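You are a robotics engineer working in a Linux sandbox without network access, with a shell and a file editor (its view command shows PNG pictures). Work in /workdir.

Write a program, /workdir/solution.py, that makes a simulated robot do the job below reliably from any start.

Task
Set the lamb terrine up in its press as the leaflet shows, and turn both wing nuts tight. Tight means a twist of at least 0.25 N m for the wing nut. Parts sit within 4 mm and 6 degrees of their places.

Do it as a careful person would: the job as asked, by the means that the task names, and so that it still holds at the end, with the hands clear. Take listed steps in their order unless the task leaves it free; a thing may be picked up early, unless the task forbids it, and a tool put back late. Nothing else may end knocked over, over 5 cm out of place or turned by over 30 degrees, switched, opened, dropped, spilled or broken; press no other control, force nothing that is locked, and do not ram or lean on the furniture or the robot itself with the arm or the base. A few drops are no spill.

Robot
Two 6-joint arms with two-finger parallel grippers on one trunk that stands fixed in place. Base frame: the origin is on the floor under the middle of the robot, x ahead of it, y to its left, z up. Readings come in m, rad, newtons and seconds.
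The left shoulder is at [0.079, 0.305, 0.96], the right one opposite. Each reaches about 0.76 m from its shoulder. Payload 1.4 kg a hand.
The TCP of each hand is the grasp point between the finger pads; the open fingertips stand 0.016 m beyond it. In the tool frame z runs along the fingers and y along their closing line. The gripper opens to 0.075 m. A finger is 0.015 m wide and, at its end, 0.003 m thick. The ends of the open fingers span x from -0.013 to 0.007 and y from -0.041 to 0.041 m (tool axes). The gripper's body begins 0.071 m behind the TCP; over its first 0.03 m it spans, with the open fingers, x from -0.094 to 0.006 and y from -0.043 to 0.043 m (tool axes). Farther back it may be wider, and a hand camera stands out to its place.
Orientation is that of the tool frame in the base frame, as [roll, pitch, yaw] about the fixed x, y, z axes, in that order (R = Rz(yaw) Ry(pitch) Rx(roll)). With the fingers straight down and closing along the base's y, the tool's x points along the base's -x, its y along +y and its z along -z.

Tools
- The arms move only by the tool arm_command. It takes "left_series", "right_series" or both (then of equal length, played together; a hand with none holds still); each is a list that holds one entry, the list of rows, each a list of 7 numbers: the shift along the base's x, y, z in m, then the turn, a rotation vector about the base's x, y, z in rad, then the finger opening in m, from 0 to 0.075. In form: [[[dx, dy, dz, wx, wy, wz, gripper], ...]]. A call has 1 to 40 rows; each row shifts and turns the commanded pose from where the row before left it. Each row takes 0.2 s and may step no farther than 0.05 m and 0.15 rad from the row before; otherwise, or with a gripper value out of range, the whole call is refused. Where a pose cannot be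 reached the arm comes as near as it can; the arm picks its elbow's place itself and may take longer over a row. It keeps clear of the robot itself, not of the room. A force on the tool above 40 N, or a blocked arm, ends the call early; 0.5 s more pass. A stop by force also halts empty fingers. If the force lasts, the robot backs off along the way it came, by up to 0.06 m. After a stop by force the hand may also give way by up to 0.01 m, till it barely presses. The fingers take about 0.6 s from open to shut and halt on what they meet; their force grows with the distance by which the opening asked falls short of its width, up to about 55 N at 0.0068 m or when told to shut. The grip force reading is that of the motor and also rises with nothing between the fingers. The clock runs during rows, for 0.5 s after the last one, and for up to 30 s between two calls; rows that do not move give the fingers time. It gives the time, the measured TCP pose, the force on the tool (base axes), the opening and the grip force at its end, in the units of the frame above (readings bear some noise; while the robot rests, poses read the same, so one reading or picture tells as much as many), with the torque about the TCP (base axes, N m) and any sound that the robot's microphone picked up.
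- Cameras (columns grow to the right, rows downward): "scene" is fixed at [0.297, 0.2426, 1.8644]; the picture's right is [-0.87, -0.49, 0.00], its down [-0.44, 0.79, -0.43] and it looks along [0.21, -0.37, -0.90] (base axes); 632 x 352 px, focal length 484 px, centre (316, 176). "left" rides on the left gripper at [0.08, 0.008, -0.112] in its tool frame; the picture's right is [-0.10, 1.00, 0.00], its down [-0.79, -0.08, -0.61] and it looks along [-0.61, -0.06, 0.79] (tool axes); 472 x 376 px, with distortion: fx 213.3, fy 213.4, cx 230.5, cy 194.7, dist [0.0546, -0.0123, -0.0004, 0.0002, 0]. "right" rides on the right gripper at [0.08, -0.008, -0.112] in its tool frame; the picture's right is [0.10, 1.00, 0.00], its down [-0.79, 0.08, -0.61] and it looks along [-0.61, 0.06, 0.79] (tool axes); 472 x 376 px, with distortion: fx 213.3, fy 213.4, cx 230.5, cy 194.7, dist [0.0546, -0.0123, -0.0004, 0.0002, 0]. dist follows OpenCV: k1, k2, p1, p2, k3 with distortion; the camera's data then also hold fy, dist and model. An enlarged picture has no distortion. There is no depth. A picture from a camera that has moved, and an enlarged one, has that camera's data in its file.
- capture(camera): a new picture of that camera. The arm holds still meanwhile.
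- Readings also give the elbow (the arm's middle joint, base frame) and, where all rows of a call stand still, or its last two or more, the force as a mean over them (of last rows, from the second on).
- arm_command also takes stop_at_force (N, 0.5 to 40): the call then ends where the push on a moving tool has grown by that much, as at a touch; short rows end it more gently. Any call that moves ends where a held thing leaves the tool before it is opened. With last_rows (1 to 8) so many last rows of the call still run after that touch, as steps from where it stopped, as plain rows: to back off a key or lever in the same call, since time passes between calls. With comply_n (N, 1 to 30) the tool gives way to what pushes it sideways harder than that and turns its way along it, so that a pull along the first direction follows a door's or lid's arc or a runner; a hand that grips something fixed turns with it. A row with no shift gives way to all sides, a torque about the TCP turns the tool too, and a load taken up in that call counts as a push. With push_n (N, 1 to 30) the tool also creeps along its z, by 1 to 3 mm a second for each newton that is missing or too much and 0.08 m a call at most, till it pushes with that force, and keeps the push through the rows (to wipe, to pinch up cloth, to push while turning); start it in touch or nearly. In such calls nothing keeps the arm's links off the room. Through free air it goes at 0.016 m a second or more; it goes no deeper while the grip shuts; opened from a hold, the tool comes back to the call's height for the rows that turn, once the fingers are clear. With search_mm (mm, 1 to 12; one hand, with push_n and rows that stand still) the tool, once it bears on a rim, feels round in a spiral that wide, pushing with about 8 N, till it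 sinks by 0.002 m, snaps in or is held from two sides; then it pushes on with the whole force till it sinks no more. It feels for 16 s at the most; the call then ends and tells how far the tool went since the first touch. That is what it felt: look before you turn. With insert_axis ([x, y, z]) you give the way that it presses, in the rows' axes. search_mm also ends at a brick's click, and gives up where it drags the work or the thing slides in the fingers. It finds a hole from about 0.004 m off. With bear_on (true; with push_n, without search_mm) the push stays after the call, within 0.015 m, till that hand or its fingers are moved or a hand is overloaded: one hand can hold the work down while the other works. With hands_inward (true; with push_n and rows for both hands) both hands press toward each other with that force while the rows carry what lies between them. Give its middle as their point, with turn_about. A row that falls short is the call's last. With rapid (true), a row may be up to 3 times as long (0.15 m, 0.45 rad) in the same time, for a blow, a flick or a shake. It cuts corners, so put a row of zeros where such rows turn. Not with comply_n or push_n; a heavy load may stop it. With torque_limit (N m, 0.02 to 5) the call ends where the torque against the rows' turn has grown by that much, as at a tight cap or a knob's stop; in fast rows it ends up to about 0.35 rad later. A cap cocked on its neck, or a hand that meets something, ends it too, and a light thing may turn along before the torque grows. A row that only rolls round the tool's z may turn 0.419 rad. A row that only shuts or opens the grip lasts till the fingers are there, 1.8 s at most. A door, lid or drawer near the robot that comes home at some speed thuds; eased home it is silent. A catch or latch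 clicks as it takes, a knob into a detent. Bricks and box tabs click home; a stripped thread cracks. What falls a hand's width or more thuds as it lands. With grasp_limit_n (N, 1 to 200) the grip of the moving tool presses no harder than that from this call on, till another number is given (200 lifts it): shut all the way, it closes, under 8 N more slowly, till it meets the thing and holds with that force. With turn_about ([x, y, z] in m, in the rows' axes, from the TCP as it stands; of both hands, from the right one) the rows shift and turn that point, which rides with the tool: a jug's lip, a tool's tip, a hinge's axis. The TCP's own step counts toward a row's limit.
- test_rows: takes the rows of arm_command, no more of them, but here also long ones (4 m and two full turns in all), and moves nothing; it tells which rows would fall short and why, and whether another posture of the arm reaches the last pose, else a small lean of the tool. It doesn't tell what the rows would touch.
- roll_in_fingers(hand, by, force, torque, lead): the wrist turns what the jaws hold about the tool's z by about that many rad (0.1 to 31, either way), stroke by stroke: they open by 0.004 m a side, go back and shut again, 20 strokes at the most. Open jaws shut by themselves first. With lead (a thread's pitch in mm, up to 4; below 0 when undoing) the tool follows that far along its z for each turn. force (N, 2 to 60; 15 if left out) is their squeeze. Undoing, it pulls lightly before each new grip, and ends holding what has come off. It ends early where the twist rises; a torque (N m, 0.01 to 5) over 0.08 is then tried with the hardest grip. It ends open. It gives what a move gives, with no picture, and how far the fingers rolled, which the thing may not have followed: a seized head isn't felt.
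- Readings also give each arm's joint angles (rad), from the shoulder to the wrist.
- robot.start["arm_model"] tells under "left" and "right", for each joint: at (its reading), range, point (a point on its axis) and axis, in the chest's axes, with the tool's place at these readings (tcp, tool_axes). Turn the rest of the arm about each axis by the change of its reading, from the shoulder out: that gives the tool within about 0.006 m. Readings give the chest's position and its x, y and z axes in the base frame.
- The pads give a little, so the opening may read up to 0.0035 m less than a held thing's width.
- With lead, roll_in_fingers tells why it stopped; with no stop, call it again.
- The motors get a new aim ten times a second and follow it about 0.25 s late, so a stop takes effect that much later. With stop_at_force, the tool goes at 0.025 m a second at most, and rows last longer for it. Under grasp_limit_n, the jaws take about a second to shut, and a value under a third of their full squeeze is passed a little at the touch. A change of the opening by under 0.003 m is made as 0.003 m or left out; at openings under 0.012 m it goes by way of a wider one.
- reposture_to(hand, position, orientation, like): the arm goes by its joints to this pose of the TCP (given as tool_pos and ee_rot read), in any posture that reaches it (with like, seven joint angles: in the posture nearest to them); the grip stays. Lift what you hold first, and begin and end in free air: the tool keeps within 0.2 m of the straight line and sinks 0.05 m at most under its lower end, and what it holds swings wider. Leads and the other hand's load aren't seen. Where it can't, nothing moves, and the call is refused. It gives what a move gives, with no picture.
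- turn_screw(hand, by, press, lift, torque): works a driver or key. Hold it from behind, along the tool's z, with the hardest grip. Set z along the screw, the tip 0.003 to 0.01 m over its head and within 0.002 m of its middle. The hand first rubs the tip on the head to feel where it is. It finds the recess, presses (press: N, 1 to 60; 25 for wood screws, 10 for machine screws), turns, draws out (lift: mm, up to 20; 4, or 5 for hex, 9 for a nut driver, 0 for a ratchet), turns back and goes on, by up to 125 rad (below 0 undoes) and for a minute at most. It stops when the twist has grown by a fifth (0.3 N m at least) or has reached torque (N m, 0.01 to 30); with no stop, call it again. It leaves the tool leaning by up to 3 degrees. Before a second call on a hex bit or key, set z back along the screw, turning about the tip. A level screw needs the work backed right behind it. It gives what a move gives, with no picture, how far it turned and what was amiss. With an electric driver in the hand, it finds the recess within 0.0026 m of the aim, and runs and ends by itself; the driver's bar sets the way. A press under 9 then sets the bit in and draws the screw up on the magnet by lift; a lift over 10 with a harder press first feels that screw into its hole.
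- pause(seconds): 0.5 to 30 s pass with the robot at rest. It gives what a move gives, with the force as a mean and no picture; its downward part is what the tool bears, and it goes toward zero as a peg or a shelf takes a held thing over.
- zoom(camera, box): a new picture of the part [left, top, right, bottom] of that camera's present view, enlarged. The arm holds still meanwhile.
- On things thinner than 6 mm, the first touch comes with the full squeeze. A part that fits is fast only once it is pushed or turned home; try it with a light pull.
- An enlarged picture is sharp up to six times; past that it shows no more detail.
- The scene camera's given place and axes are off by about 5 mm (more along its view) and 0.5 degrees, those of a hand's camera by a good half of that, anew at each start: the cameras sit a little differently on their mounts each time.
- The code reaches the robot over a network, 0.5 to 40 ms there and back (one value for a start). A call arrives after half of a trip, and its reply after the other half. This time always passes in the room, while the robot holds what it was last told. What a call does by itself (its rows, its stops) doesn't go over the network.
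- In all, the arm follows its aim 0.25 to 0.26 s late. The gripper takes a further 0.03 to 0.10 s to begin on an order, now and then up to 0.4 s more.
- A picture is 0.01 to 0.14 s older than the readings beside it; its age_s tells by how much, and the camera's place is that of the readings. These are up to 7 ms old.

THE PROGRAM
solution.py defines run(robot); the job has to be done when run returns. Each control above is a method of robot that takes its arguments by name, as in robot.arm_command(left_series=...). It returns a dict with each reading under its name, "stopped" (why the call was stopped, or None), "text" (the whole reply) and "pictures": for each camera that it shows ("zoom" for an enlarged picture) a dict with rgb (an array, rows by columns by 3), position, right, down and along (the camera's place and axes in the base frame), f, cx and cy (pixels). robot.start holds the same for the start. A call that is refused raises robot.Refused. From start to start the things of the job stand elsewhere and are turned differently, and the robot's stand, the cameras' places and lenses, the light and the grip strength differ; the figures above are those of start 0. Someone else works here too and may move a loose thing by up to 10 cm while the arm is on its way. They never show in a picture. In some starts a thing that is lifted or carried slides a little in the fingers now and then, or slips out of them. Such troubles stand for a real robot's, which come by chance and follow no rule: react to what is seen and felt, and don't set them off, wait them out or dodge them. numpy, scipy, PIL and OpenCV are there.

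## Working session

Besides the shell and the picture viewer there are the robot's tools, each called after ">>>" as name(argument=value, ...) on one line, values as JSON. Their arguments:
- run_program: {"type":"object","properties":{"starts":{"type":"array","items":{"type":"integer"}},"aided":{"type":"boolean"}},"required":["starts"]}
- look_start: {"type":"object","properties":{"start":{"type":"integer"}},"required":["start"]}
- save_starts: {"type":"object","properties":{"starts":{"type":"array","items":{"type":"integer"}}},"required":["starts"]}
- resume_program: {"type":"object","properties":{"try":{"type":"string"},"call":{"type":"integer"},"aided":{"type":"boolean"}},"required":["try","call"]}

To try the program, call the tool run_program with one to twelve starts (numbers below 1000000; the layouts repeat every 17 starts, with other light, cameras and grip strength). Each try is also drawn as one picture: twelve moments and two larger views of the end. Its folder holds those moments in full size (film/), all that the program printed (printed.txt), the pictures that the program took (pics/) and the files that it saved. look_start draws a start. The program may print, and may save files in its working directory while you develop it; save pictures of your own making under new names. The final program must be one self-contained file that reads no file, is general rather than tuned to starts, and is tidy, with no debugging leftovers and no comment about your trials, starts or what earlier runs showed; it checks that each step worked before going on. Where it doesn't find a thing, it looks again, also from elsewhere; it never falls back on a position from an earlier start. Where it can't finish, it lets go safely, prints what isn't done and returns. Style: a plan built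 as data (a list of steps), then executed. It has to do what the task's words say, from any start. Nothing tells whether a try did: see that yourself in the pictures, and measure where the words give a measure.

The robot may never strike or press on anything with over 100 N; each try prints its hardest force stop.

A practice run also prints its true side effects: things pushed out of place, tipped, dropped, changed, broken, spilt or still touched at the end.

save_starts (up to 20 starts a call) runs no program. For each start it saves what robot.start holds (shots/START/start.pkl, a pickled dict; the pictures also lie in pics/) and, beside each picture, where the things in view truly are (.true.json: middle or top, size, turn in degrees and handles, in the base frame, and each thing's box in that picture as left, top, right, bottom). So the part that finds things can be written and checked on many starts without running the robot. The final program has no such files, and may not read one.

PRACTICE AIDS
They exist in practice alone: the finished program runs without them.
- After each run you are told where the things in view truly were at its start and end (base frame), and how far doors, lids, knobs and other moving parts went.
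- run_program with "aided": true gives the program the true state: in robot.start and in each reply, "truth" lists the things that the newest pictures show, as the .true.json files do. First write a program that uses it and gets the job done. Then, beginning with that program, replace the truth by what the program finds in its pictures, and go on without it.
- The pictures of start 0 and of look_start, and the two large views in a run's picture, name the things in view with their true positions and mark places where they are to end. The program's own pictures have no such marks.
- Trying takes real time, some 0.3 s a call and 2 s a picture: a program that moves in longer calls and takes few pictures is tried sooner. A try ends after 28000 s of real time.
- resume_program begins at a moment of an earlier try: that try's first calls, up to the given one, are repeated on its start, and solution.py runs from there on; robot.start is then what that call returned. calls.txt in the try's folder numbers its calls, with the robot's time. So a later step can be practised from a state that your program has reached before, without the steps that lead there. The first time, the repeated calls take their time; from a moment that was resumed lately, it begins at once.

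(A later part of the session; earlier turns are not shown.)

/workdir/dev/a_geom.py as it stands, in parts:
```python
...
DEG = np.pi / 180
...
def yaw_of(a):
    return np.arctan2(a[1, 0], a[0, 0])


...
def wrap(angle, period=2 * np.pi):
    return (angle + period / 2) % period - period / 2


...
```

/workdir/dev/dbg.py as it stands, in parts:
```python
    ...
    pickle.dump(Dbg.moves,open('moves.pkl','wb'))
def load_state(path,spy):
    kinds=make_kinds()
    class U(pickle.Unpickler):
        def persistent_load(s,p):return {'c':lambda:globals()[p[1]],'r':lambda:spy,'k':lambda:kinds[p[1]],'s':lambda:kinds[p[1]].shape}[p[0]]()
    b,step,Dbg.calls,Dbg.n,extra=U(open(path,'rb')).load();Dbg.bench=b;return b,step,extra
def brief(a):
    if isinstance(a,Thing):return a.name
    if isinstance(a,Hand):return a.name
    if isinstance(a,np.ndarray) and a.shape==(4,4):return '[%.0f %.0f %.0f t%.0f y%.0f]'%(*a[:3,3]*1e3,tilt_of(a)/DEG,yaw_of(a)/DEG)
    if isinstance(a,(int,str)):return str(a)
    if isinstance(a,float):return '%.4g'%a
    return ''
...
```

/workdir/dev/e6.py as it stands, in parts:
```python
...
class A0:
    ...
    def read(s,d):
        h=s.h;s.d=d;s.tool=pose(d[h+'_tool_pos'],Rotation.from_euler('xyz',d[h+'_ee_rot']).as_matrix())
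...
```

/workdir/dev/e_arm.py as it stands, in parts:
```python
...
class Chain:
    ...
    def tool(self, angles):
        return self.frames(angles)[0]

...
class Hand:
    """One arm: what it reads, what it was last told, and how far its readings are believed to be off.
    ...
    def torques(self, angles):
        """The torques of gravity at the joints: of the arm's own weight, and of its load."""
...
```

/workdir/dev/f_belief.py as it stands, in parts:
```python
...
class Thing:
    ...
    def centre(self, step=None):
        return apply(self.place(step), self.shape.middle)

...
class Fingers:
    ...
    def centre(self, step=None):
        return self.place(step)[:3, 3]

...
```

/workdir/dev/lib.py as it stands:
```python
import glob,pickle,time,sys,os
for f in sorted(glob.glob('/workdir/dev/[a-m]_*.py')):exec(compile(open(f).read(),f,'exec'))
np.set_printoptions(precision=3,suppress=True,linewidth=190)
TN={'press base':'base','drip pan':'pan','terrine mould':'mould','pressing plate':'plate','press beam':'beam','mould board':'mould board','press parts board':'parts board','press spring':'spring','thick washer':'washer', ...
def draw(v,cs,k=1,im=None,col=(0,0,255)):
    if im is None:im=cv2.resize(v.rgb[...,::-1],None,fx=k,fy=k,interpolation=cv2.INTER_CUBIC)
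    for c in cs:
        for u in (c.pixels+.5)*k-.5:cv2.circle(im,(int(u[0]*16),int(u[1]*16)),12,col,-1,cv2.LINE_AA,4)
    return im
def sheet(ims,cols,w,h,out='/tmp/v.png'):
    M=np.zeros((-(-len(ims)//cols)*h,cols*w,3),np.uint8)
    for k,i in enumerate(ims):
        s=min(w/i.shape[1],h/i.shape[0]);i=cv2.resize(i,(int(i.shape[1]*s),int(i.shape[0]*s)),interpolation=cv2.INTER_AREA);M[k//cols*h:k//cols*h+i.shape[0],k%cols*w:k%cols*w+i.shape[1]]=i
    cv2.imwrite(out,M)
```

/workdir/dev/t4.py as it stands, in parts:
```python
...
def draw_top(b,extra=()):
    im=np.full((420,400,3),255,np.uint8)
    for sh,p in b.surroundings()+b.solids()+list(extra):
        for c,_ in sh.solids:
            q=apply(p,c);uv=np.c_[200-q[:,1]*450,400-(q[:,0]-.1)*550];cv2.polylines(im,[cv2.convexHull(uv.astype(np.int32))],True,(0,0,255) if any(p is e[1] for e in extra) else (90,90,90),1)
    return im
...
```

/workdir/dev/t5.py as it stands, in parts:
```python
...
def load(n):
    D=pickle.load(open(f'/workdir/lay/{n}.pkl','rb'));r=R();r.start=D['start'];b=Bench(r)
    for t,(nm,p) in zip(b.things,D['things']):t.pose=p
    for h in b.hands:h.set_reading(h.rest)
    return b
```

View /tmp/v.png

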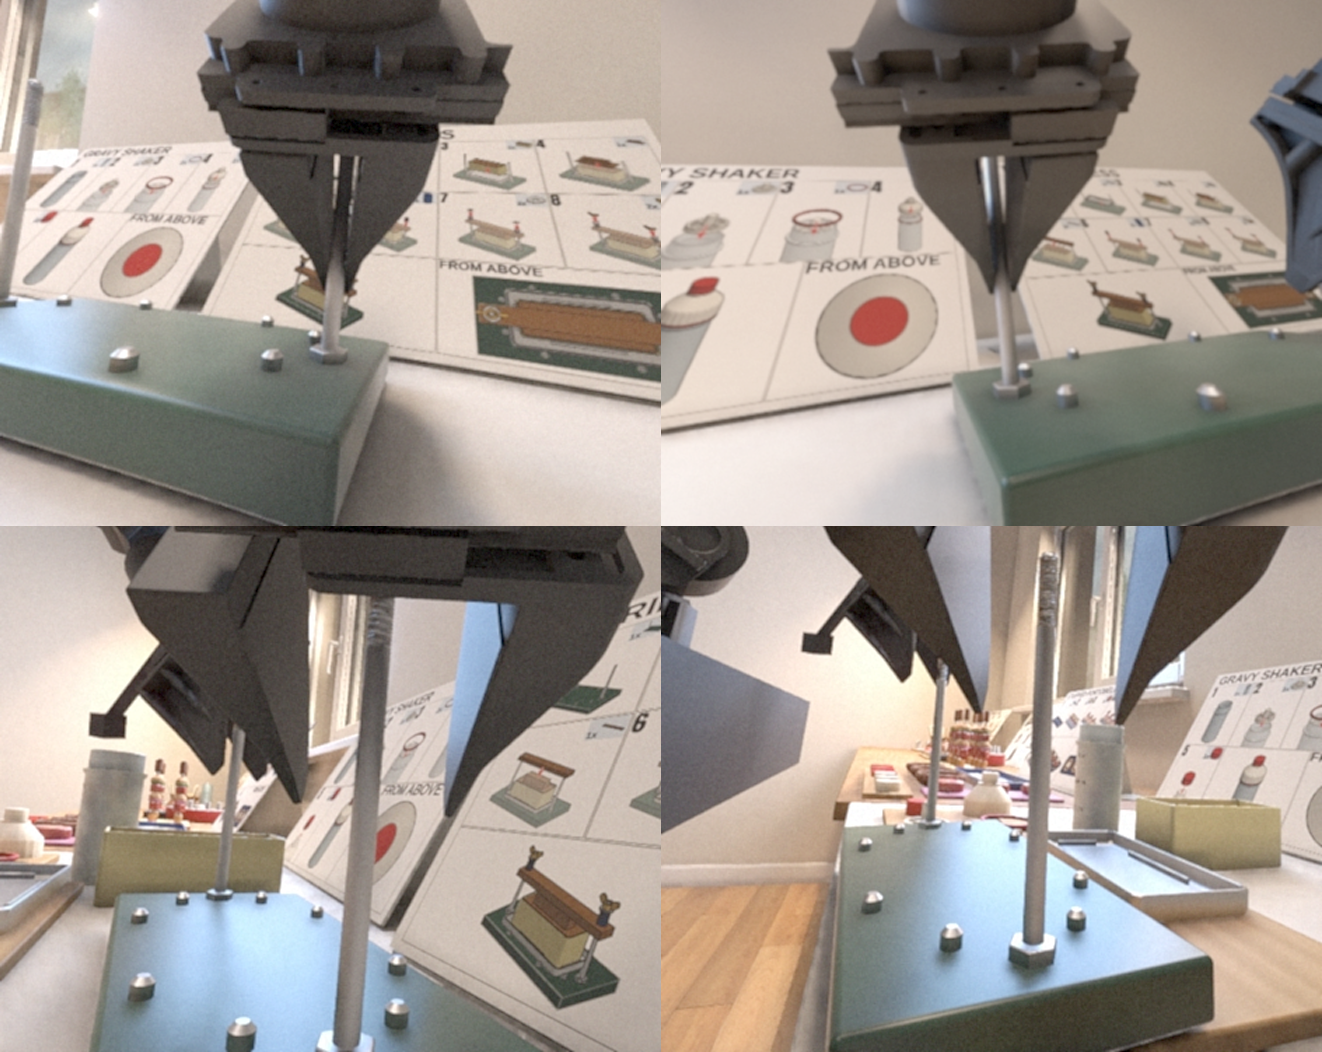

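```bash
cd /workdir/dev; cat b_shape.py | sed -n 1,160p; cat t5.py t4.py; cat /tmp/run4.sh; ls /workdir/lay /workdir/dev/lay 2>/dev/null | head -30
```

```text
# ---------------------------------------------------------------- shapes

CREASE, OUTLINE, INNER, LIMB = range(4)


class Shape:
    """A rigid thing in its own frame: sampled edges for the cameras, convex solids for cover and clearance."""

    def __init__(self, spacing):
        self.spacing = spacing
        self.rows, self.solids = [], []

    def sample(self, point, tangent, face_a, face_b, radius, kind, weight):
        self.rows.append(np.r_[point, unit(tangent), unit(face_a), unit(face_b), radius, kind, weight])

    def line(self, a, b, face_a, face_b, radius=0.0, kind=CREASE, weight=1.0, spacing=None):
        """A straight edge between two faces; a and b lie on the axis of its rounding."""
        a, b = np.asarray(a, float), np.asarray(b, float)
        count = max(1, round(np.linalg.norm(b - a) / (spacing or self.spacing) + 0.013))
        for share in (np.arange(count) + 0.5) / count:
            self.sample(a + share * (b - a), b - a, face_a, face_b, radius, kind, weight)

    def ring(self, centre, radius, facing, side=1, fillet=0.0, kind=CREASE, weight=1.0, count=24):
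        """A circular edge between a face that looks up or down and a wall that looks out or in."""
        for angle in np.arange(count) * 2 * np.pi / count:
            out = np.array([np.cos(angle), np.sin(angle), 0.0])
            point = centre + out * (radius - side * fillet) - UP * facing * fillet
            wall = out * side if side else UP * facing
            self.sample(point, np.cross(UP, out), UP * facing, wall, fillet, kind, weight)

    def frame(self, centre, length, width, corner, facing, side=1, fillet=0.0, kind=CREASE, weight=1.0):
        """The same for a rectangle with rounded corners."""
        half = np.array([length / 2, width / 2, 0.0])
        centre = np.asarray(centre, float) - UP * facing * fillet
        for out in (X_AXIS, Y_AXIS, -X_AXIS, -Y_AXIS):
            along = np.cross(UP, out)
            middle = centre + out * (abs(out @ half) - side * fillet)
            reach = along * (abs(along @ half) - corner)
            wall = out * side if side else UP * facing
            self.line(middle - reach, middle + reach, UP * facing, wall, fillet, kind, weight)

    def rod(self, centre, radius, low, high, weight=1.0, spacing=None):
        """The two sides of an upright cylinder."""
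        for sign in (1, -1):
            self.line(centre + UP * low, centre + UP * high, UP, UP, sign * radius, LIMB, weight, spacing)

    def box(self, centre, length, width, low, high, corner=0.0, fillet=0.0, foot=1.0, solid=True):
        centre = np.asarray(centre, float)
        self.frame(centre + UP * high, length, width, corner, 1, 1, fillet)
        if foot:
            self.frame(centre + UP * low, length, width, corner, -1, 1, fillet, weight=foot)
        for sx in (1, -1):
            for sy in (1, -1):
                axis = centre + [sx * (length / 2 - corner), sy * (width / 2 - corner), 0]
                self.line(axis + UP * (low + fillet), axis + UP * (high - fillet), X_AXIS * sx, Y_AXIS * sy,
                          corner, OUTLINE)
        if solid:
            self.block(centre, length, width, low, high)

    def block(self, centre, length, width, low, high):
        self.solid([np.add(centre, [x * length / 2, y * width / 2, z])
                    for x in (1, -1) for y in (1, -1) for z in (low, high)])

    def drum(self, centre, radius, low, high):
        self.solid([np.add(centre, [radius * np.cos(a), radius * np.sin(a), z])
                    for a in np.arange(10) * np.pi / 5 for z in (low, high)])

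    def walls(self, length, width, thickness, low, high):
        for sign in (1, -1):
            self.block([0, sign * (width - thickness) / 2, 0], length, thickness, low, high)
            self.block([sign * (length - thickness) / 2, 0, 0], thickness, width, low, high)

    def solid(self, corners):
        corners = np.array(corners, float)
        self.solids.append((corners, np.unique(ConvexHull(corners).equations.round(7), axis=0)))

    def finish(self, grain=0.008):
        rows = np.array(self.rows).reshape(-1, 15)
        self.point, self.tangent, self.face_a, self.face_b = (rows[:, k:k + 3] for k in (0, 3, 6, 9))
        self.radius, self.kind, self.weight = rows[:, 12:].T
        self.corners = np.vstack([corners for corners, _ in self.solids])
        self.low, self.high = self.corners.min(0), self.corners.max(0)
        self.middle = (self.low + self.high) / 2
        self.size = np.linalg.norm(self.high - self.low)
        skin = [self.corners]
        for corners, _ in self.solids:
            faces = ConvexHull(corners).simplices
            for a, b in corners[np.unique(np.sort(np.r_[faces[:, :2], faces[:, 1:], faces[:, ::2]]), axis=0)]:
                skin.append(np.linspace(a, b, int(np.linalg.norm(b - a) / grain) + 2))
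        skin = np.vstack(skin)
        first = np.unique(np.floor(skin / grain), axis=0, return_index=True)[1]
        self.skin = skin[np.union1d(first, np.arange(len(self.corners)))]
        self.hull = self.corners[ConvexHull(self.corners).vertices]
        return self

    def edges(self, eye):
        """Indices and places of the edge samples that face an eye, and which of them are outlines."""
        ray = eye - self.point
        across = unit(np.cross(self.tangent, ray))
        bisector = unit(self.face_a + self.face_b)
        outward = across * np.sign(np.sum(across * bisector, 1) + 1e-9)[:, None]
        a, b = (np.sum(face * ray, 1) > 0 for face in (self.face_a, self.face_b))
        outline = (a != b) | (self.kind == LIMB)
        offset = np.where((self.kind == LIMB)[:, None], across, np.where(outline[:, None], outward, bisector))
        shown = np.select([self.kind == CREASE, self.kind == OUTLINE, self.kind == INNER], [a | b, a != b, a & b], True)
        shown &= np.abs(np.sum(unit(ray) * self.tangent, 1)) < 0.97
        index = np.flatnonzero(shown)
        return index, (self.point + offset * self.radius[:, None])[index], outline[index]

    def covers(self, points, eye, grow):
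        """Which of the points this shape hides from the eye."""
        hidden = np.zeros(len(points), bool)
        ray = eye - points
        for _, planes in self.solids:
            start = points @ planes[:, :3].T + planes[:, 3] - np.reshape(grow, (-1, 1))
            slope = ray @ planes[:, :3].T
            crossing = -start / np.where(np.abs(slope) < 1e-12, 1e-12, slope)
            enter = np.where(slope < 0, crossing, 0).max(1)
            leave = np.where(slope >= 0, crossing, 1).min(1)
            hidden |= np.maximum(enter, 0) < np.minimum(leave, 1)
        return hidden

    def distance(self, points, within):
        """A lower bound of each point's distance from the shape, up to a limit; below zero inside it."""
        out = np.full(points.shape[:-1], within)
        near = ((points > self.low - within) & (points < self.high + within)).all(-1)
        if near.any():
            points = points[near]
            out[near] = np.min([(points @ planes[:, :3].T + planes[:, 3]).max(-1) for _, planes in self.solids], axis=0)
        return np.minimum(out, within)

    def top(self, place, points):
        """The height of the placed shape's top over each of the points; zero beside it."""
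        out = np.zeros(len(points))
        for corners, planes in self.solids:
            corners = apply(place, corners)
            near = np.flatnonzero(((points[:, :2] > corners.min(0)[:2]) & (points[:, :2] < corners.max(0)[:2])).all(1))
            normals = planes[:, :3] @ place[:3, :3].T
            slope = np.where(np.abs(normals[:, 2]) < 1e-9, 1e-9, normals[:, 2])
            crossing = -((points[near] * [1, 1, 0] - place[:3, 3]) @ normals.T + planes[:, 3]) / slope
            upper, lower = crossing[:, slope > 0].min(1), crossing[:, slope < 0].max(1)
            out[near] = np.maximum(out[near], np.where(upper > lower, upper, 0))
        return out


def clearance(shape, places, others, within=0.02):
    """For each place of a shape, its distance from the nearest of the other placed shapes, up to a limit."""
    out = np.full(len(places), within)
    for other, other_place in others:
        relative = inverse(other_place) @ places
        hull = apply(relative, shape.hull)
        near = np.flatnonzero(((hull.max(1) > other.low - within) & (hull.min(1) < other.high + within)).all(1))
        if len(near):
            gap = other.distance(apply(relative[near], shape.skin), within).min(1)
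            gap = np.minimum(gap, shape.distance(apply(inverse(relative[near]), other.skin), within).min(1))
            out[near] = np.minimum(out[near], gap)
    return out


src=open('/workdir/dev/t4.py').read();exec(src[:src.index('ims=[]')])
def load(n):
    D=pickle.load(open(f'/workdir/lay/{n}.pkl','rb'));r=R();r.start=D['start'];b=Bench(r)
    for t,(nm,p) in zip(b.things,D['things']):t.pose=p
    for h in b.hands:h.set_reading(h.rest)
    return b
# offline planner test: things are teleported
exec(open('/workdir/dev/lib.py').read())
class R:pass
def lean(T):return np.degrees(np.arccos(-T[2,2]))
def draw_top(b,extra=()):
    im=np.full((420,400,3),255,np.uint8)
    for sh,p in b.surroundings()+b.solids()+list(extra):
        for c,_ in sh.solids:
            q=apply(p,c);uv=np.c_[200-q[:,1]*450,400-(q[:,0]-.1)*550];cv2.polylines(im,[cv2.convexHull(uv.astype(np.int32))],True,(0,0,255) if any(p is e[1] for e in extra) else (90,90,90),1)
    return im
ims=[]
for n in map(int,sys.argv[1].split(',')):
    D=pickle.load(open(f'/workdir/lay/{n}.pkl','rb'));r=R();r.start=D['start'];b=Bench(r);t0=time.time()
    for t,(nm,p) in zip(b.things,D['things']):t.pose=p
    for h in b.hands:h.set_reading(h.rest)
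    out=f'{n}:'
    def leg(t,goal):
        global out
        h,g,T,sym,st=route(b,t,goal);out+=' %s%.0f'%(h.name[0].upper(),lean(T));t.pose=spot=st.place
        if st is goal:out+='>%.0f'%lean(goal.choice(b.hands.index(h),t.kind.grasps.index(g))[0]);return True
        out+='>'+('lie' if spot[2,2]<.5 else 'beam' if spot[2,3]>.8 else 'up')
    try:
        site,moves=choose_site(b);out+=' site %.3f %.3f %.0f (%.0fs)'%(*site[:2,3],yaw_of(site)/DEG-90,time.time()-t0);ims.append(draw_top(b,[(b.base.shape,site)]+[(t.shape,p) for t,p in moves]));cv2.putText(ims[-1],str(n),(5,65),0,.9,(0,0,0),2)
        for t,p in moves:
            out+=' | park '+t.name
            for _ in range(3):
                if leg(t,station_at(b,t,p,b.obstacles([t]),True)):break
        c=plan_carry(b,site);out+=' | carry %.0f '%((c[0][1][2,3]-TABLE)*1e3)+str([round(lean(c[0][0]@h)) for h in c[1].values()]);b.base.pose=c[0][-1]
        for t,side in turns(b):
            out+=' | '+t.name
            for _ in range(4):
                if not t.seat:t.seat=leg(t,seat_station(b.hands,t,t.kind.grasps,seat_place(b.base.pose,t.name,side),b.obstacles([t])))
    except (Trouble,TypeError) as e:out+=' !!!! '+str(e)
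    print(out,'%.0fs'%(time.time()-t0),flush=True)
pickle.dump(ims,open('/tmp/top%s.pkl'%sys.argv[1].split(',')[0],'wb'))
cd /workdir/dev; export OMP_NUM_THREADS=1 OPENBLAS_NUM_THREADS=1
timeout 560 python t4.py $1 > /tmp/a.txt 2>&1 &  timeout 560 python t4.py $2 > /tmp/b.txt 2>&1; wait; cat /tmp/a.txt /tmp/b.txt
/workdir/lay:
0.pkl
1.pkl
10.pkl
11.pkl
12.pkl
13.pkl
14.pkl
15.pkl
16.pkl
2.pkl
3.pkl
4.pkl
5.pkl
6.pkl
7.pkl
8.pkl
9.pkl
```

```bash
cd /workdir/dev; cat d_view.py g_find.py
```

```text
# ---------------------------------------------------------------- pictures

def camera_pose(picture):
    axes = np.array([picture["right"], picture["down"], picture["along"]]).T
    return pose(picture["position"], Rotation.from_matrix(axes).as_matrix())


def pinhole(picture):
    """The image without distortion, its focal length and its centre."""
    rgb, f = np.ascontiguousarray(picture["rgb"], np.uint8), picture["f"]
    centre = np.array([picture["cx"], picture["cy"]]) - 0.5
    if picture.get("dist") is not None:
        lens = np.array([[f, 0, centre[0]], [0, picture.get("fy", f), centre[1]], [0, 0, 1]])
        f *= 1.07
        ideal = np.array([[f, 0, centre[0]], [0, f, centre[1]], [0, 0, 1]])
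        rgb = cv2.undistort(rgb, lens, np.array(picture["dist"], float), None, ideal)
    return rgb, f, centre


def mosaic(wide, tiles, scale):
    """One large image from enlarged parts of a wide picture, each brought to that picture's exposure."""
    rgb, f, centre = pinhole(wide)
    rgb, f, centre = cv2.resize(rgb, None, fx=scale, fy=scale), f * scale, (centre + 0.5) * scale - 0.5
    for tile, tile_f, tile_centre in map(pinhole, tiles):
        ratio = f / tile_f
        warp = np.c_[np.eye(2) * ratio, centre - ratio * tile_centre]
        shown = cv2.warpAffine(np.ones(tile.shape[:2], np.uint8), warp, rgb.shape[1::-1], flags=cv2.INTER_NEAREST) > 0
        tile = cv2.warpAffine(tile, warp, rgb.shape[1::-1], borderMode=cv2.BORDER_REPLICATE)[shown]
        rgb[shown] = np.clip(tile * (rgb[shown].mean(0) / tile.mean(0)), 0, 255)
    return rgb, f, centre


class View:
    """A pinhole image, with the maps of its edges and colours."""
    DIRECTIONS = 8

    def __init__(self, rgb, f, centre, cast=0.0):
        self.rgb, self.f, self.centre, self.cast = rgb, f, centre, cast
        self.height, self.width = rgb.shape[:2]
        log = np.log(cv2.GaussianBlur(rgb.astype(np.float32), (0, 0), 0.8) + 14)
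        red, green, blue = cv2.split(log)
        self.tone = cv2.merge([log.mean(2), 2.4 * (red - green), 2.0 * (blue - green)])
        self.hue = cv2.merge([red - green, blue - green]) - np.float32(cast)
        self.colours, self.responses = {}, {}

    def part(self, points, scale=1.0):
        """The part of the image round these points of the camera's frame."""
        pixels = self.project(points[points[:, 2] > 0.02])
        left, top = np.clip(pixels.min(0) - 8, 0, [self.width - 16, self.height - 16]).astype(int)
        right, bottom = np.clip(pixels.max(0) + 8, [left + 16, top + 16], [self.width, self.height]).astype(int)
        rgb = cv2.resize(self.rgb[top:bottom, left:right], None, fx=scale, fy=scale, interpolation=cv2.INTER_AREA)
        return View(rgb, self.f * scale, (self.centre - [left, top] + 0.5) * scale - 0.5, self.cast)

    def white(self):
        """The hue of the bright, nearly grey parts of the image."""
        bright = self.tone[..., 0] > np.median(self.tone[..., 0])
        hues, white = self.hue[bright & (self.rgb.max(2) < 250)], np.zeros(2)
        for reach in (0.25, 0.15, 0.1):
            near = np.linalg.norm(hues - white, axis=1) < reach
            white = np.median(hues[near], 0) if near.sum() > 200 else white
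        return white + self.cast

    def likeness(self, pixels, colour):
        """How much the pixels are of a colour (0 to 1)."""
        if colour not in self.colours:
            middle, width, glare = map(np.float32, colour)
            offset, drift = (self.hue - middle) / width, GLARE * glare / width
            offset -= np.clip(offset @ drift / (drift @ drift), 0, 1)[..., None] * drift
            self.colours[colour] = np.pad(np.exp(-0.5 * np.sum(offset ** 2, -1) ** 2)[1:-1, 1:-1], 1)
        return self.at(self.colours[colour], pixels)

    def at(self, image, pixels, *layer):
        column = np.clip(pixels[..., 0] + 0.5, 0, self.width - 1).astype(int)
        row = np.clip(pixels[..., 1] + 0.5, 0, self.height - 1).astype(int)
        return image[(*layer, row, column)]

    def project(self, points):
        return points[..., :2] / np.maximum(points[..., 2:], 1e-3) * self.f + self.centre

    def inside(self, pixels, border=3):
        return ((pixels >= border) & (pixels <= [self.width - 1 - border, self.height - 1 - border])).all(-1)

    def response(self, level):
        """For each direction, how much there is an edge across it within about 2**level pixels."""
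        if level not in self.responses:
            smooth = cv2.GaussianBlur(self.tone, (0, 0), 0.8 + 0.25 * level)
            dx, dy = (cv2.Sobel(smooth, cv2.CV_32F, *order, scale=1 / 8) for order in ((1, 0), (0, 1)))
            xx, xy, yy = ((a * b).sum(2) for a, b in ((dx, dx), (dx, dy), (dy, dy)))
            total = xx + yy + 1e-9
            strength = total / (total + 0.02 ** 2) * (0.6 + 0.4 * total / (total + 0.08 ** 2))
            maps = []
            reach = 2 ** level
            disc = cv2.getStructuringElement(cv2.MORPH_RECT, (reach | 1, reach | 1))
            for angle in np.arange(self.DIRECTIONS) * np.pi / self.DIRECTIONS:
                c, s = np.float32(np.cos(angle)), np.float32(np.sin(angle))
                share = (c * c * xx + 2 * c * s * xy + s * s * yy) / total
                maps.append(cv2.GaussianBlur(cv2.dilate(strength * share ** 4, disc), (0, 0), 0.5 * reach))
            self.responses[level] = np.array(maps)
        return self.responses[level]

    def edge_support(self, pixels, normals, level):
        direction = np.round(np.arctan2(normals[..., 1], normals[..., 0]) / np.pi * self.DIRECTIONS).astype(int)
        return self.at(self.response(level), pixels, direction % self.DIRECTIONS)

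    def nearest_edges(self, pixels, normals, spread):
        """The offset along each normal to the likeliest edge, and how clear that edge is (0 to 1)."""
        reach = int(2.5 * spread + 3)
        steps = np.arange(-reach, reach + 1)
        along = normals[:, ::-1] * [1, -1]
        profile = 0
        for side in (-1.5, 0, 1.5):
            at = ((pixels + side * along)[:, None] + normals[:, None] * steps[:, None]).astype(np.float32)
            profile = profile + cv2.remap(self.tone, at, None, cv2.INTER_LINEAR, borderMode=cv2.BORDER_REPLICATE) / 3
        # The slope is taken on linear brightness so that blur does not draw an edge toward its dark side.
        light = np.exp(profile[..., :1])
        slope = np.linalg.norm((profile[:, 2:] - profile[:, :-2]) * (light / light.mean(1, keepdims=True))[:, 1:-1], axis=2) / 2
        before, middle, after = slope[:, :-2], slope[:, 1:-1], slope[:, 2:]
        offset = steps[2:-2] + np.clip(0.5 * (before - after) / np.minimum(before - 2 * middle + after, -1e-9), -0.5, 0.5)
        merit = np.where((middle >= before) & (middle > after), middle, 0) * np.exp(-0.5 * (offset / spread) ** 2)
        best = np.arange(len(pixels)), merit.argmax(1)
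        peak = np.where(merit[best] > 0, middle[best], 0)
        return offset[best], peak ** 2 / (peak ** 2 + 0.018 ** 2)


class Contour:
    """The visible edge samples of one shape in one view."""

    def __init__(self, view, shape, place, covers, most=350):
        eye = inverse(place)[:3, 3]
        index, local, outline = shape.edges(eye)
        points = apply(place, local)
        keep = np.flatnonzero(view.inside(view.project(points)) & (points[:, 2] > 0.02))
        sunk = 0.4 * MM + 0.4 * shape.radius[index] * (shape.kind[index] != LIMB)
        keep = keep[~shape.covers(local[keep], eye, -sunk[keep])]
        for other, other_place, grow in covers:
            if len(keep):
                back = inverse(other_place)
                keep = keep[~other.covers(apply(back, points[keep]), back[:3, 3], grow)]
        if len(keep) > most:
            keep = keep[np.linspace(0, len(keep) - 1, most).astype(int)]
        self.view, self.index, self.local = view, index[keep], local[keep]
        self.tangent = shape.tangent[self.index]
        self.weight = shape.weight[self.index] * np.where(outline[keep], 1.0, 0.6)
        self.move(place)

    def move(self, place):
        self.points = apply(place, self.local)
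        self.pixels = self.view.project(self.points)
        heading = self.view.project(self.points + self.tangent @ place[:3, :3].T * 1e-4) - self.pixels
        self.normals = unit(heading[:, ::-1] * [1, -1])
        self.scale = self.view.f / np.maximum(self.points[:, 2], 0.02)

    def gradient(self, direction):
        """How each pixel moves along the given image direction for a twist about the camera."""
        direction = np.broadcast_to(direction, self.pixels.shape)
        flat = self.points[:, :2] / self.points[:, 2:]
        pull = np.c_[direction, -np.sum(direction * flat, 1)] * self.scale[:, None]
        return np.c_[pull, np.cross(self.points, pull)]

    def support(self):
        """The share of the samples that lie on an edge of the picture."""
        if len(self.index) < 6:
            return 0.0
        tolerance = 0.8 + 0.4 * MM * np.median(self.scale)
        offset, clear = self.view.nearest_edges(self.pixels, self.normals, tolerance)
        return np.average(clear * np.exp(-0.5 * (offset / tolerance) ** 2), weights=self.weight)


def coarse_fit(view, contours, twists, random):
    """Searches the whole prior, in whitened coordinates, for the step that lays the contours on edges."""
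    motion = np.concatenate([np.stack([c.gradient(d) @ t for d in np.eye(2)], 1) for c, t in zip(contours, twists)])
    pixels, normals = (np.concatenate([getattr(c, key) for c in contours]) for key in ("pixels", "normals"))
    weight = np.concatenate([c.weight * np.sqrt(60 / max(len(c.weight), 15)) for c in contours])
    keep = random.permutation(len(pixels))[:260]
    motion, pixels, normals, weight = motion[keep], pixels[keep], normals[keep], weight[keep]
    _, gains, modes = np.linalg.svd(motion.reshape(-1, motion.shape[2]) / np.sqrt(len(keep)), full_matrices=False)
    modes = modes[:12][gains[:12] > 0.7]
    if not len(modes):
        return np.zeros(motion.shape[2])
    gains, motion = gains[:len(modes)], (motion @ modes.T).astype(np.float32)

    def merit(steps, level):
        moved = pixels + np.moveaxis(motion @ steps.T.astype(np.float32), 2, 0)
        return 70 * view.edge_support(moved, normals, level) @ weight / weight.sum() - 0.5 * np.sum(steps ** 2, 1)

    top = int(np.clip(np.log2(gains[0] / 1.5), 0, 4))
    steps = random.normal(0, 1.15, (2500, len(modes)))
    steps[0] = 0
    steps = steps[np.argsort(-merit(steps, top))[:60]]
    for level in np.repeat(np.arange(top, -1, -1), 2):
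        spread = np.minimum(0.7, 0.55 * 2 ** level / gains)
        trials = steps[:, None] + random.normal(0, 1, (len(steps), 900 // len(steps), len(modes))) * spread
        trials[:, 0] = steps
        merits = merit(trials.reshape(-1, len(modes)), level).reshape(len(steps), -1)
        steps = trials[np.arange(len(steps)), merits.argmax(1)][np.argsort(-merits.max(1))[:max(6, len(steps) * 3 // 5)]]
    return steps[0] @ modes


def edge_equations(contour, twist, spread):
    """The weighted normal equations that draw a contour onto its nearest edges."""
    noise = np.hypot(0.5, 0.25 * MM * contour.scale)
    width = max(spread, 1.2 * np.median(noise))
    offset, clear = contour.view.nearest_edges(contour.pixels, contour.normals, width)
    weight = contour.weight * clear / (1 + (offset / (0.7 * width)) ** 2) ** 2 / noise ** 2
    weight /= max(1.0, len(offset) / 40)
    rows = contour.gradient(contour.normals)
    return twist.T @ (rows.T * weight @ rows) @ twist, twist.T @ (rows.T @ (weight * offset))


def fit_edges(view, shapes, places, twists, covers, random):
    """Finds the step, in whitened coordinates, that lays the shapes on the view's edges.

    places(step) gives their poses in the camera's frame and twists their derivatives. Returns the step, its
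    information matrix and the contours."""
    def trace(step):
        placed = list(zip(shapes, places(step)))
        return [Contour(view, shape, place, covers + [(*other, -0.3 * MM) for other in placed[:k] + placed[k + 1:]])
                for k, (shape, place) in enumerate(placed)]

    size = twists[0].shape[1]
    step, information = np.zeros(size), np.eye(size)
    contours = trace(step)
    shown = [k for k, contour in enumerate(contours) if len(contour.index) >= 8]
    if not shown:
        return step, information, contours
    step = coarse_fit(view, [contours[k] for k in shown], [twists[k] for k in shown], random)
    for count, spread in enumerate((4, 3, 2, 2, 1.5, 1, 1)):
        if count in (0, 3):
            contours = trace(step)
        information, pull = np.eye(size), -step
        for contour, place, twist in zip(contours, places(step), twists):
            contour.move(place)
            if len(contour.index) >= 8:
                matrix, vector = edge_equations(contour, twist, spread)
                information, pull = information + matrix, pull + vector
        step = step + np.linalg.solve(information, pull)
    for contour, place in zip(contours, places(step)):
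        contour.move(place)
    return step, information, contours


# ---------------------------------------------------------------- finding things

def ground(solids, points):
    """The height of the table, or of what lies on it, at these points."""
    return np.max([np.full(len(points), TABLE)] + [shape.top(place, points) for shape, place in solids], axis=0)


def lowered(shape, place, solids):
    """The place moved up or down until the shape rests on the solids."""
    points = apply(place, shape.skin)
    return shifted(place, UP * np.max(ground(solids, points) - points[:, 2]))


def steadiness(shape, place, solids):
    """How far the shape's middle lies inside the points on which it rests."""
    points = apply(place, shape.skin)
    feet = points[points[:, 2] - ground(solids, points) < 0.8 * MM, :2]
    if len(feet) < 3:
        return -1.0
    return cv2.pointPolygonTest(cv2.convexHull(np.float32(feet / MM)), apply(place, shape.middle)[:2] / MM, True) * MM


def lies(kind, rests, step, yaws=None):
    """The ways in which a thing may lie, each with its middle over the origin and its foot at height zero."""
    for rest in rests:
        upright = rest[2, 2] > 0.99
        period = 2 * np.pi / len(kind.symmetries[kind.symmetries[:, 2, 2] > 0]) if upright else 2 * np.pi
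        for yaw in np.arange(0, period, step) if yaws is None else yaws:
            posture = turned(UP * yaw) @ rest
            middle, foot = apply(posture, kind.shape.middle), apply(posture, kind.shape.hull)[:, 2].min()
            yield shifted(posture, [-middle[0], -middle[1], -foot])


def guesses(kind, view, camera, area, solids, yaws, count):
    """The likeliest places of a thing in a view, from its colour and a coarse match of its edges."""
    step = 0.003 if kind.small else 0.007
    (left, near), (right, far) = area
    spots = np.stack(np.meshgrid(np.arange(left, right, step), np.arange(near, far, step), 0.0), -1).reshape(-1, 3)
    spots[:, 2] = ground(solids, spots)
    back = inverse(camera)
    middle = apply(back, spots.mean(0))
    scale = min(1.0, 3.0 / step * np.linalg.norm(middle) / view.f)
    view = view.part(apply(back, np.r_[spots[::37], spots[::37] + UP * 0.07]), scale)
    seen = apply(back, spots).astype(np.float32)
    paint = kind.paint[:: max(1, len(kind.paint) // 6) | 1]
    found = []
    for posture in lies(kind, kind.rests, min(0.26, 0.02 / kind.shape.size), yaws):
        def pixels(points, index):
            return view.project(seen[index, None] + (apply(posture, points) @ back[:3, :3].T).astype(np.float32))

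        index = np.flatnonzero(view.likeness(pixels(paint, slice(None)), kind.colour).mean(1) > 0.3)
        if not len(index):
            continue
        eye = apply(inverse(shifted(posture, np.median(spots[index], 0))), camera[:3, 3])
        samples, points, outline = kind.shape.edges(eye)
        keep = np.flatnonzero(~kind.shape.covers(points, eye, -0.0015))
        keep = keep[np.linspace(0, len(keep) - 1, 70).astype(int)]
        at = pixels(points[keep], index)
        normals = (pixels(points[keep] + kind.shape.tangent[samples[keep]] * MM, index) - at)[..., ::-1] * [1, -1]
        weight = kind.shape.weight[samples[keep]] * np.where(outline[keep], 1.0, 0.6)
        score = view.edge_support(at, normals, 1) @ weight / weight.sum()
        score *= 0.3 + view.likeness(pixels(kind.paint, index), kind.colour).mean(1)
        for _ in range(count):
            best = score.argmax()
            found.append((score[best], shifted(posture, spots[index[best]])))
            score[np.linalg.norm(spots[index] - spots[index[best]], axis=1) < 0.25 * kind.shape.size] = 0
    found.sort(key=lambda guess: -guess[0])
    kept = []
    for score, place in found:
        if len(kept) < count and score > 0.55 * found[0][0] and all(apart(kind, place, other) > 1.6 * step for other in kept):
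            kept.append(place)
    return kept


def apart(kind, a, b):
    """How far a thing's corners lie apart at two places, given its symmetry."""
    return np.linalg.norm(apply(a @ kind.symmetries, kind.shape.hull) - apply(b, kind.shape.hull), axis=2).mean(1).min()


def refine(kind, view, camera, place, spread, solids, random):
    """The place drawn onto the view's edges, and its support there."""
    back, centre = inverse(camera), apply(place, kind.shape.middle)
    view = view.part(apply(back, centre + (apply(place, kind.shape.hull) - centre) * (1.2 + 0.03 / kind.shape.size)))
    twists = twist_about(apply(back, centre), back[:3, :3]) * spread
    covers = [(shape, back @ other, -0.001) for shape, other in solids if shape.high[2] > 0.027]
    step, _, (contour,) = fit_edges(view, [kind.shape], lambda z: [back @ nudged(place, z * spread, centre)], [twists],
                                    covers, random)
    place = nudged(place, step * spread, centre)
    return place, kind.support(contour, back @ place) - 0.004 * step @ step


def find(kind, view, camera, area, solids, taken, random, yaws=None):
    """The best place of a thing of this kind in the area, away from the places that are taken, and its support."""
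    best = None, 0.0
    spread = spread_of((3, 3, 1.5), 12) if kind.small else spread_of((5, 5, 2), (2.5, 2.5, 3))
    for place in guesses(kind, view, camera, area, solids, yaws, (10 if kind.small else 5) * (1 + len(taken))):
        centre = apply(place, kind.shape.middle)
        if all(np.linalg.norm((centre - apply(other, kind.shape.middle))[:2]) > min(0.2, 0.33 * kind.shape.size)
               for other in taken):
            best = max(best, refine(kind, view, camera, place, spread, solids, random), key=lambda fit: fit[1])
    return best
```

```bash
cd /workdir/dev; export OMP_NUM_THREADS=1 OPENBLAS_NUM_THREADS=1; python - <<'E'
exec(open('t5.py').read())
ims=[]
for n in range(17):
    b=load(n);im=draw_top(b);cv2.putText(im,str(n),(5,65),0,.9,(0,0,0),2);ims.append(im[40:380])
    print(n,*['%s %.0f,%.0f,%.0f'%(t.name[:2],*t.centre()[:2]*1e3,wrap(yaw_of(t.pose),np.pi)/DEG) for t in b.things[:3]])
ims.append(ims[0]*0);ims+=[ims[-1]]*2
cv2.imwrite('/tmp/v.png',np.vstack([np.hstack(ims[i:i+5]) for i in range(0,20,5)]))
E
```

```text
0 mo 515,25,0 pa 515,-275,0 ba 741,-87,84
1 mo 410,80,1 pa 409,-221,-2 ba 622,-30,-89
2 mo 415,125,-0 pa 413,-175,-0 ba 624,-160,88
3 mo 357,177,-1 pa 365,-124,0 ba 572,-6,-86
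4 mo 414,26,-1 pa 415,-276,-0 ba 641,-208,-90
5 mo 389,-178,-0 pa 352,123,-0 ba 569,-169,90
6 mo 525,129,1 pa 528,-174,5 ba 744,-30,87
7 mo 463,174,1 pa 467,-126,1 ba 685,60,-87
8 mo 405,172,-5 pa 415,-125,0 ba 638,51,87
9 mo 518,166,-1 pa 515,-125,-0 ba 754,85,-90
10 mo 415,125,-0 pa 417,-179,3 ba 641,-31,88
11 mo 505,177,1 pa 508,-127,-3 ba 744,71,86
12 mo 372,179,-1 pa 368,-122,-1 ba 588,52,-87
13 mo 413,183,0 pa 420,-124,0 ba 638,81,-82
14 mo 482,177,-1 pa 476,-124,-1 ba 702,162,-83
15 mo 478,26,2 pa 474,-282,1 ba 684,-126,86
16 mo 410,225,0 pa 410,-76,0 ba 623,116,-88
```

View /tmp/v.png

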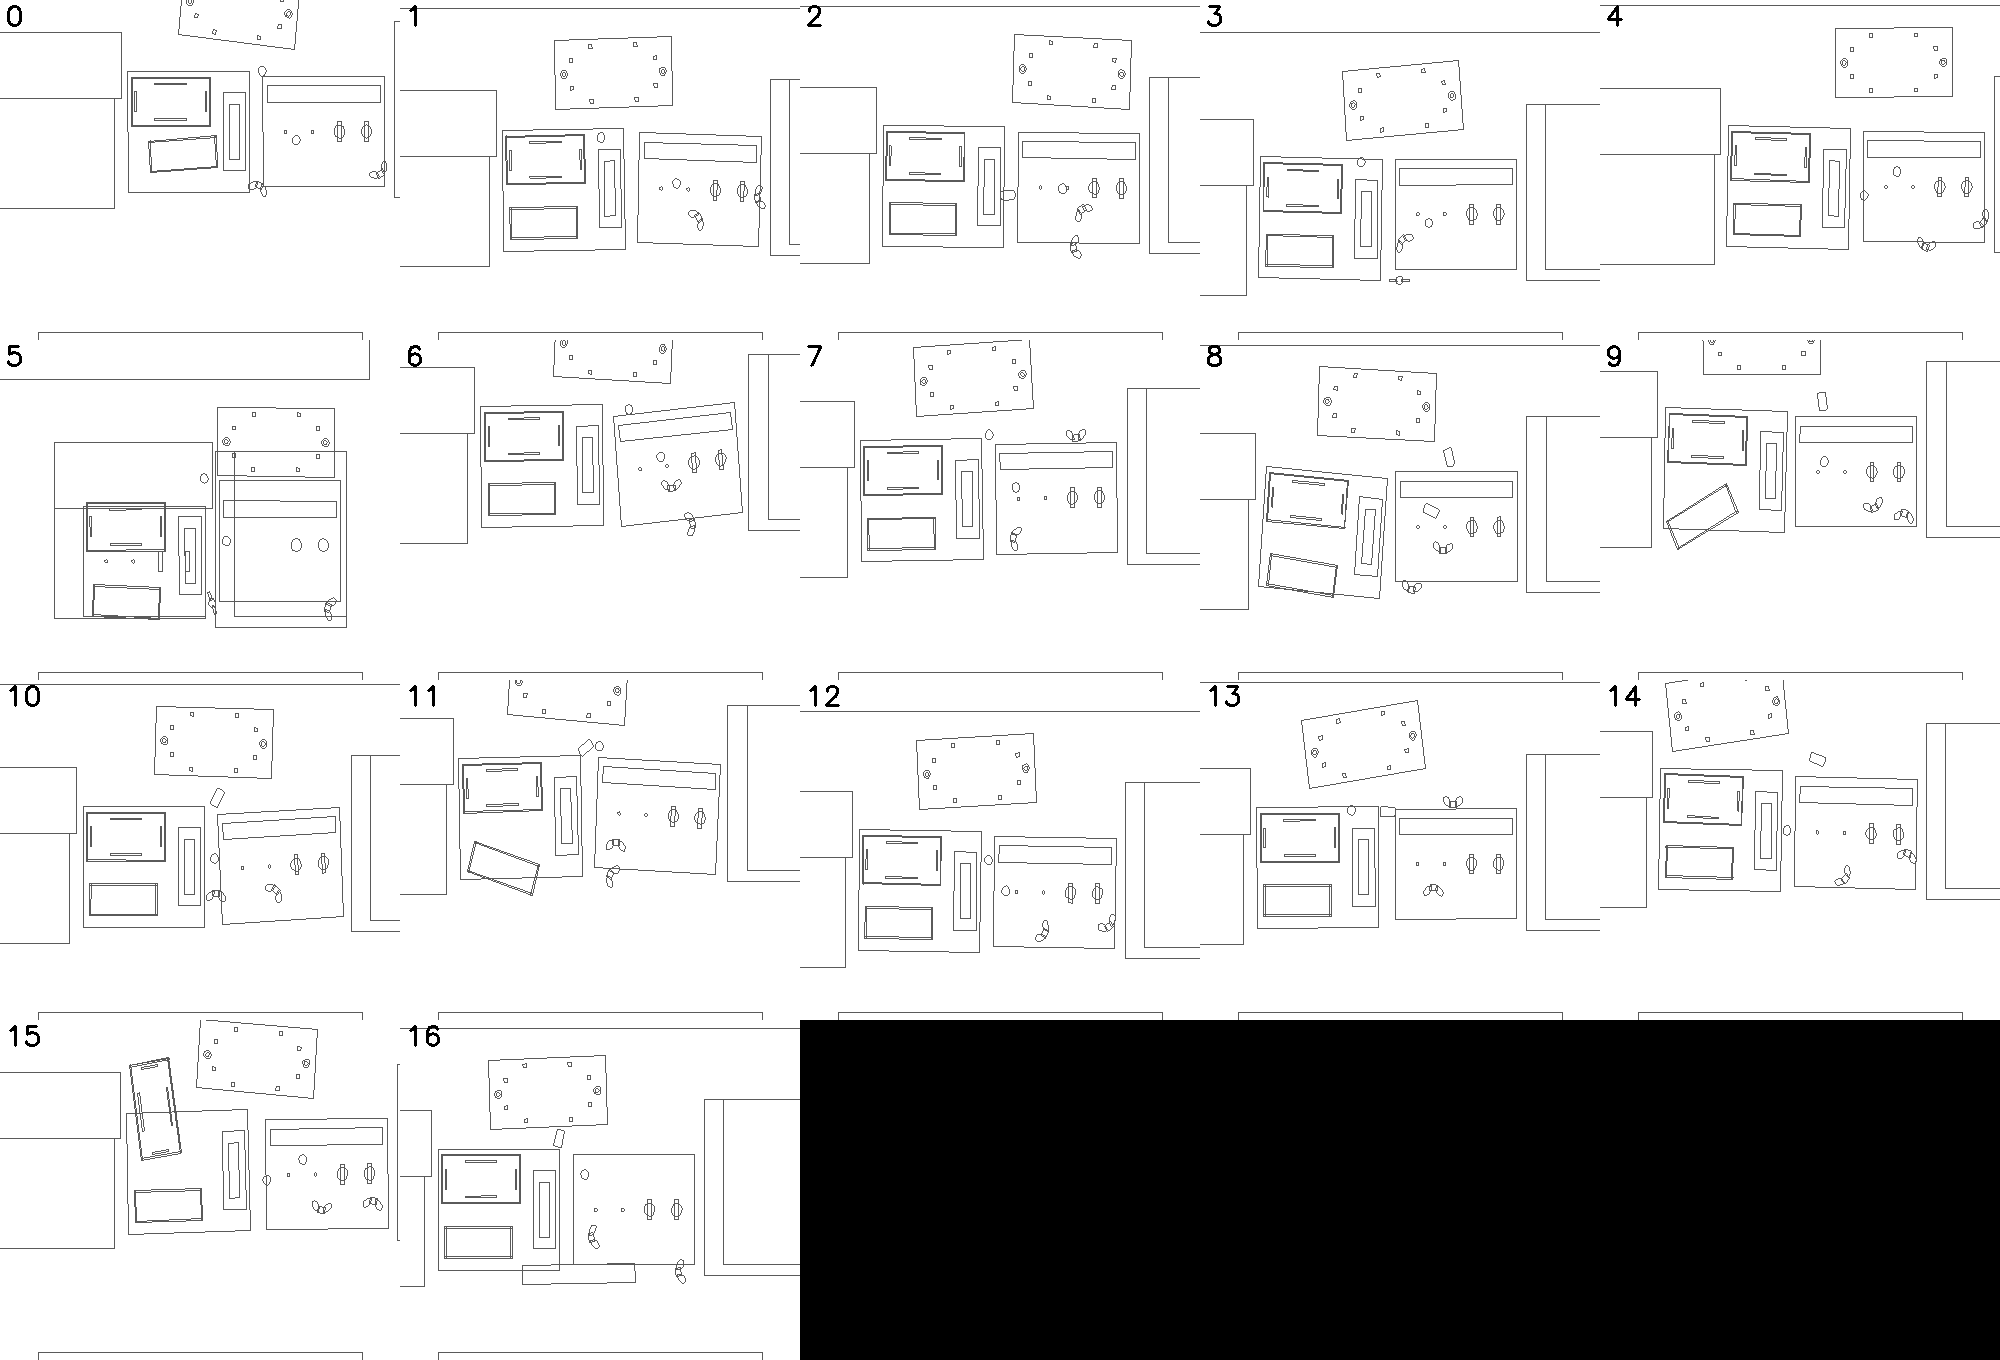

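```bash
cd /workdir/dev; export OMP_NUM_THREADS=1 OPENBLAS_NUM_THREADS=1
cat > t6.py <<'E'
# helpers for offline work with saved states
import os
_src=open('/workdir/dev/lib.py').read();exec(_src)
_d=open('/workdir/dev/dbg.py').read();import io,traceback
class Spy:pass
exec(_d[_d.index('def load_state'):_d.index('def brief')])
class Dbg:pass
def state(run,k):return load_state(f'/workdir/runs/{run}/state{k:02d}.pkl',None)
E
cat lib.py; python - <<'E'
exec(open('t6.py').read())
np.set_printoptions(precision=1,suppress=True,linewidth=200)
for r in ['010_start12','010_start3','010_start1','010_start7']:
    b=state(r,99)[0];M=pickle.load(open(f'../runs/{r}/moves.pkl','rb'))
    for h in b.hands:
        sd=np.sqrt(np.diag(b.belief.covariance)[h.slot])
        print(r,h.name,'off',h.errors[:6]*1e3,'flex',h.errors[7:11]*1e3,'sd',sd[7:11]*1e3,'play',h.errors[12:18]*1e3)
    L=[]
    for m in M:
        if m['load']>.7 and np.abs(m['aim']-m['q']).max()>.01:
            h=b.hands[m['h']=='right'];h.load=1;t=h.torques(m['q'])[1]
            if h.chain.tool(m['q'])[2,3]>.89:L.append(((m['q']-m['aim'])*Hand.STIFFNESS,t))
    if L:
        L=np.array(L);print('  load by joint',((L[:,0]*L[:,1]).sum(0)/(L[:,1]**2+1e-9).sum(0))[1:5]*10,len(L))
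E
timeout 200 python cal4.py | tail -20
```

```text
import glob,pickle,time,sys,os
for f in sorted(glob.glob('/workdir/dev/[a-m]_*.py')):exec(compile(open(f).read(),f,'exec'))
np.set_printoptions(precision=3,suppress=True,linewidth=190)
TN={'press base':'base','drip pan':'pan','terrine mould':'mould','pressing plate':'plate','press beam':'beam','mould board':'mould board','press parts board':'parts board','press spring':'spring','thick washer':'washer','wing nut':'nut'}
def draw(v,cs,k=1,im=None,col=(0,0,255)):
    if im is None:im=cv2.resize(v.rgb[...,::-1],None,fx=k,fy=k,interpolation=cv2.INTER_CUBIC)
    for c in cs:
        for u in (c.pixels+.5)*k-.5:cv2.circle(im,(int(u[0]*16),int(u[1]*16)),12,col,-1,cv2.LINE_AA,4)
    return im
def sheet(ims,cols,w,h,out='/tmp/v.png'):
    M=np.zeros((-(-len(ims)//cols)*h,cols*w,3),np.uint8)
    for k,i in enumerate(ims):
        s=min(w/i.shape[1],h/i.shape[0]);i=cv2.resize(i,(int(i.shape[1]*s),int(i.shape[0]*s)),interpolation=cv2.INTER_AREA);M[k//cols*h:k//cols*h+i.shape[0],k%cols*w:k%cols*w+i.shape[1]]=i
    cv2.imwrite(out,M)
010_start12 left off [-37.4 -16.    0.3 -56.2  41.6  -0.7] flex [ 1.  -0.5  7.4  1.3] sd [0.2 0.4 2.5 2.7] play [-2.3  0.2  0.3  0.7  0.9 -1.2]
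010_start12 right off [-22.6  10.2  -9.7  12.8 -28.3  -0.3] flex [-0.2 -0.2  8.5  2.8] sd [0.3 0.8 1.4 8.8] play [-1.5 -0.1 -0.3  0.3 -1.6  0.7]
  load by joint [10.6  9.8  8.7  8.6] 26
010_start3 left off [-24.8  -9.5 -10.1 -51.3 -25.6   0.3] flex [ 1.3  0.9  1.6 -7.4] sd [0.2 0.5 2.5 2.8] play [-1.5 -1.6  1.8 -0.5  0.2 -0.1]
010_start3 right off [-54.2  50.1 -10.1  73.3  14.8  -8.4] flex [-1.7 -1.6  9.8 -2.3] sd [0.6 1.3 2.1 9. ] play [-3.1 -8.4 -0.3  0.9  2.6  1.4]
  load by joint [7.4 6.6 3.1 7.3] 43
010_start1 left off [ 22.    0.6  -6.4 -13.3  29.7  13.6] flex [ 0.3 -0.3 10.1  0.3] sd [0.4 1.6 3.1 9.5] play [-1.5 -0.4 -0.3 -0.  -1.  -0.2]
010_start1 right off [ 19.1  -3.5 -18.7 -60.3  11.8  16. ] flex [ 0.7  0.2  4.9 -3.8] sd [0.3 1.  2.6 9.5] play [-2.6  0.1 -0.4 -1.2 -0.7  0.2]
  load by joint [11.9 10.5 11.  -5.4] 1
010_start7 left off [  3.   -5.2  -8.3 -16.6   4.8  -6. ] flex [ 0.9 -0.5  6.4  7.4] sd [0.4 0.8 2.4 5.9] play [-2.7 -0.5  0.2 -0.3 -0.4 -1.7]
010_start7 right off [-21.9 -10.9   8.4 -13.1  31.4 -46.7] flex [ 1.3 -1.2  6.3  1.5] sd [ 0.6  3.   4.2 10. ] play [-1.9 -0.1 -0.   0.1 -2.9  0.2]
== ohgs
10 r rms [0.99 2.07 0.8  0.19 0.24 0.15] x 
10 l rms [0.57 1.42 0.73 0.16 0.12 0.2 ] x 
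7 r rms [0.78 1.29 1.2  0.15 0.14 0.17] x 
7 l rms [0.64 0.98 0.65 0.19 0.14 0.18] x 
== ohgsb
10 r rms [0.96 1.63 0.81 0.16 0.22 0.14] x [ 0.17  1.   -1.34  0.74  1.01  0.37  0.29  0.83 -2.02 -0.18 -0.09 -0.    0.   -0.07  0.19  0.2  -0.13 -0.34  0.    0.33 -0.45  0.08  0.04 -0.04 -0.3   0.01  0.03 -0.04 -0.08 -0.07]
10 l rms [0.32 0.61 0.46 0.15 0.1  0.11] x [-0.03  0.16 -0.73  0.56  0.09  0.22  0.18 -0.1  -1.36  1.11  0.68  0.35  0.    0.02  0.1   0.04  0.63  0.    0.    0.05 -0.24  0.23  0.02 -0.1  -0.29 -0.05  0.04 -0.   -0.05 -0.01]
7 r rms [0.71 0.85 1.11 0.14 0.12 0.13] x [-0.68 -0.74  0.25 -0.48 -1.26  1.49 -0.49  0.03 -0.41 -0.83 -0.68  0.15  0.    0.07  0.08  0.11  0.81  0.06  0.   -0.25  0.08  0.24  0.05  0.02 -0.15 -0.13 -0.01 -0.05 -0.01 -0.08]
7 l rms [0.49 0.79 0.71 0.17 0.13 0.08] x [ 0.2  -1.28  1.09 -0.95  0.19  0.2  -0.72 -0.11 -1.62  0.06 -0.34  0.01  0.    0.12 -0.08  0.27  0.38  0.08  0.   -0.43  0.36  0.06  0.2   0.08 -0.16 -0.05 -0.02  0.01 -0.04 -0.07]
== ohgl
10 r rms [0.58 1.16 0.64 0.13 0.25 0.23] x 
10 l rms [0.56 1.12 0.59 0.15 0.1  0.17] x 
7 r rms [0.78 1.25 1.23 0.14 0.12 0.16] x 
7 l rms [0.61 1.   0.7  0.21 0.15 0.2 ] x 
== ohgsl
10 r rms [0.61 1.16 0.63 0.15 0.25 0.21] x 
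10 l rms [0.55 1.13 0.58 0.14 0.09 0.17] x 
7 r rms [0.7  1.23 1.23 0.13 0.13 0.17] x 
7 l rms [0.59 1.01 0.68 0.21 0.13 0.19] x 
```

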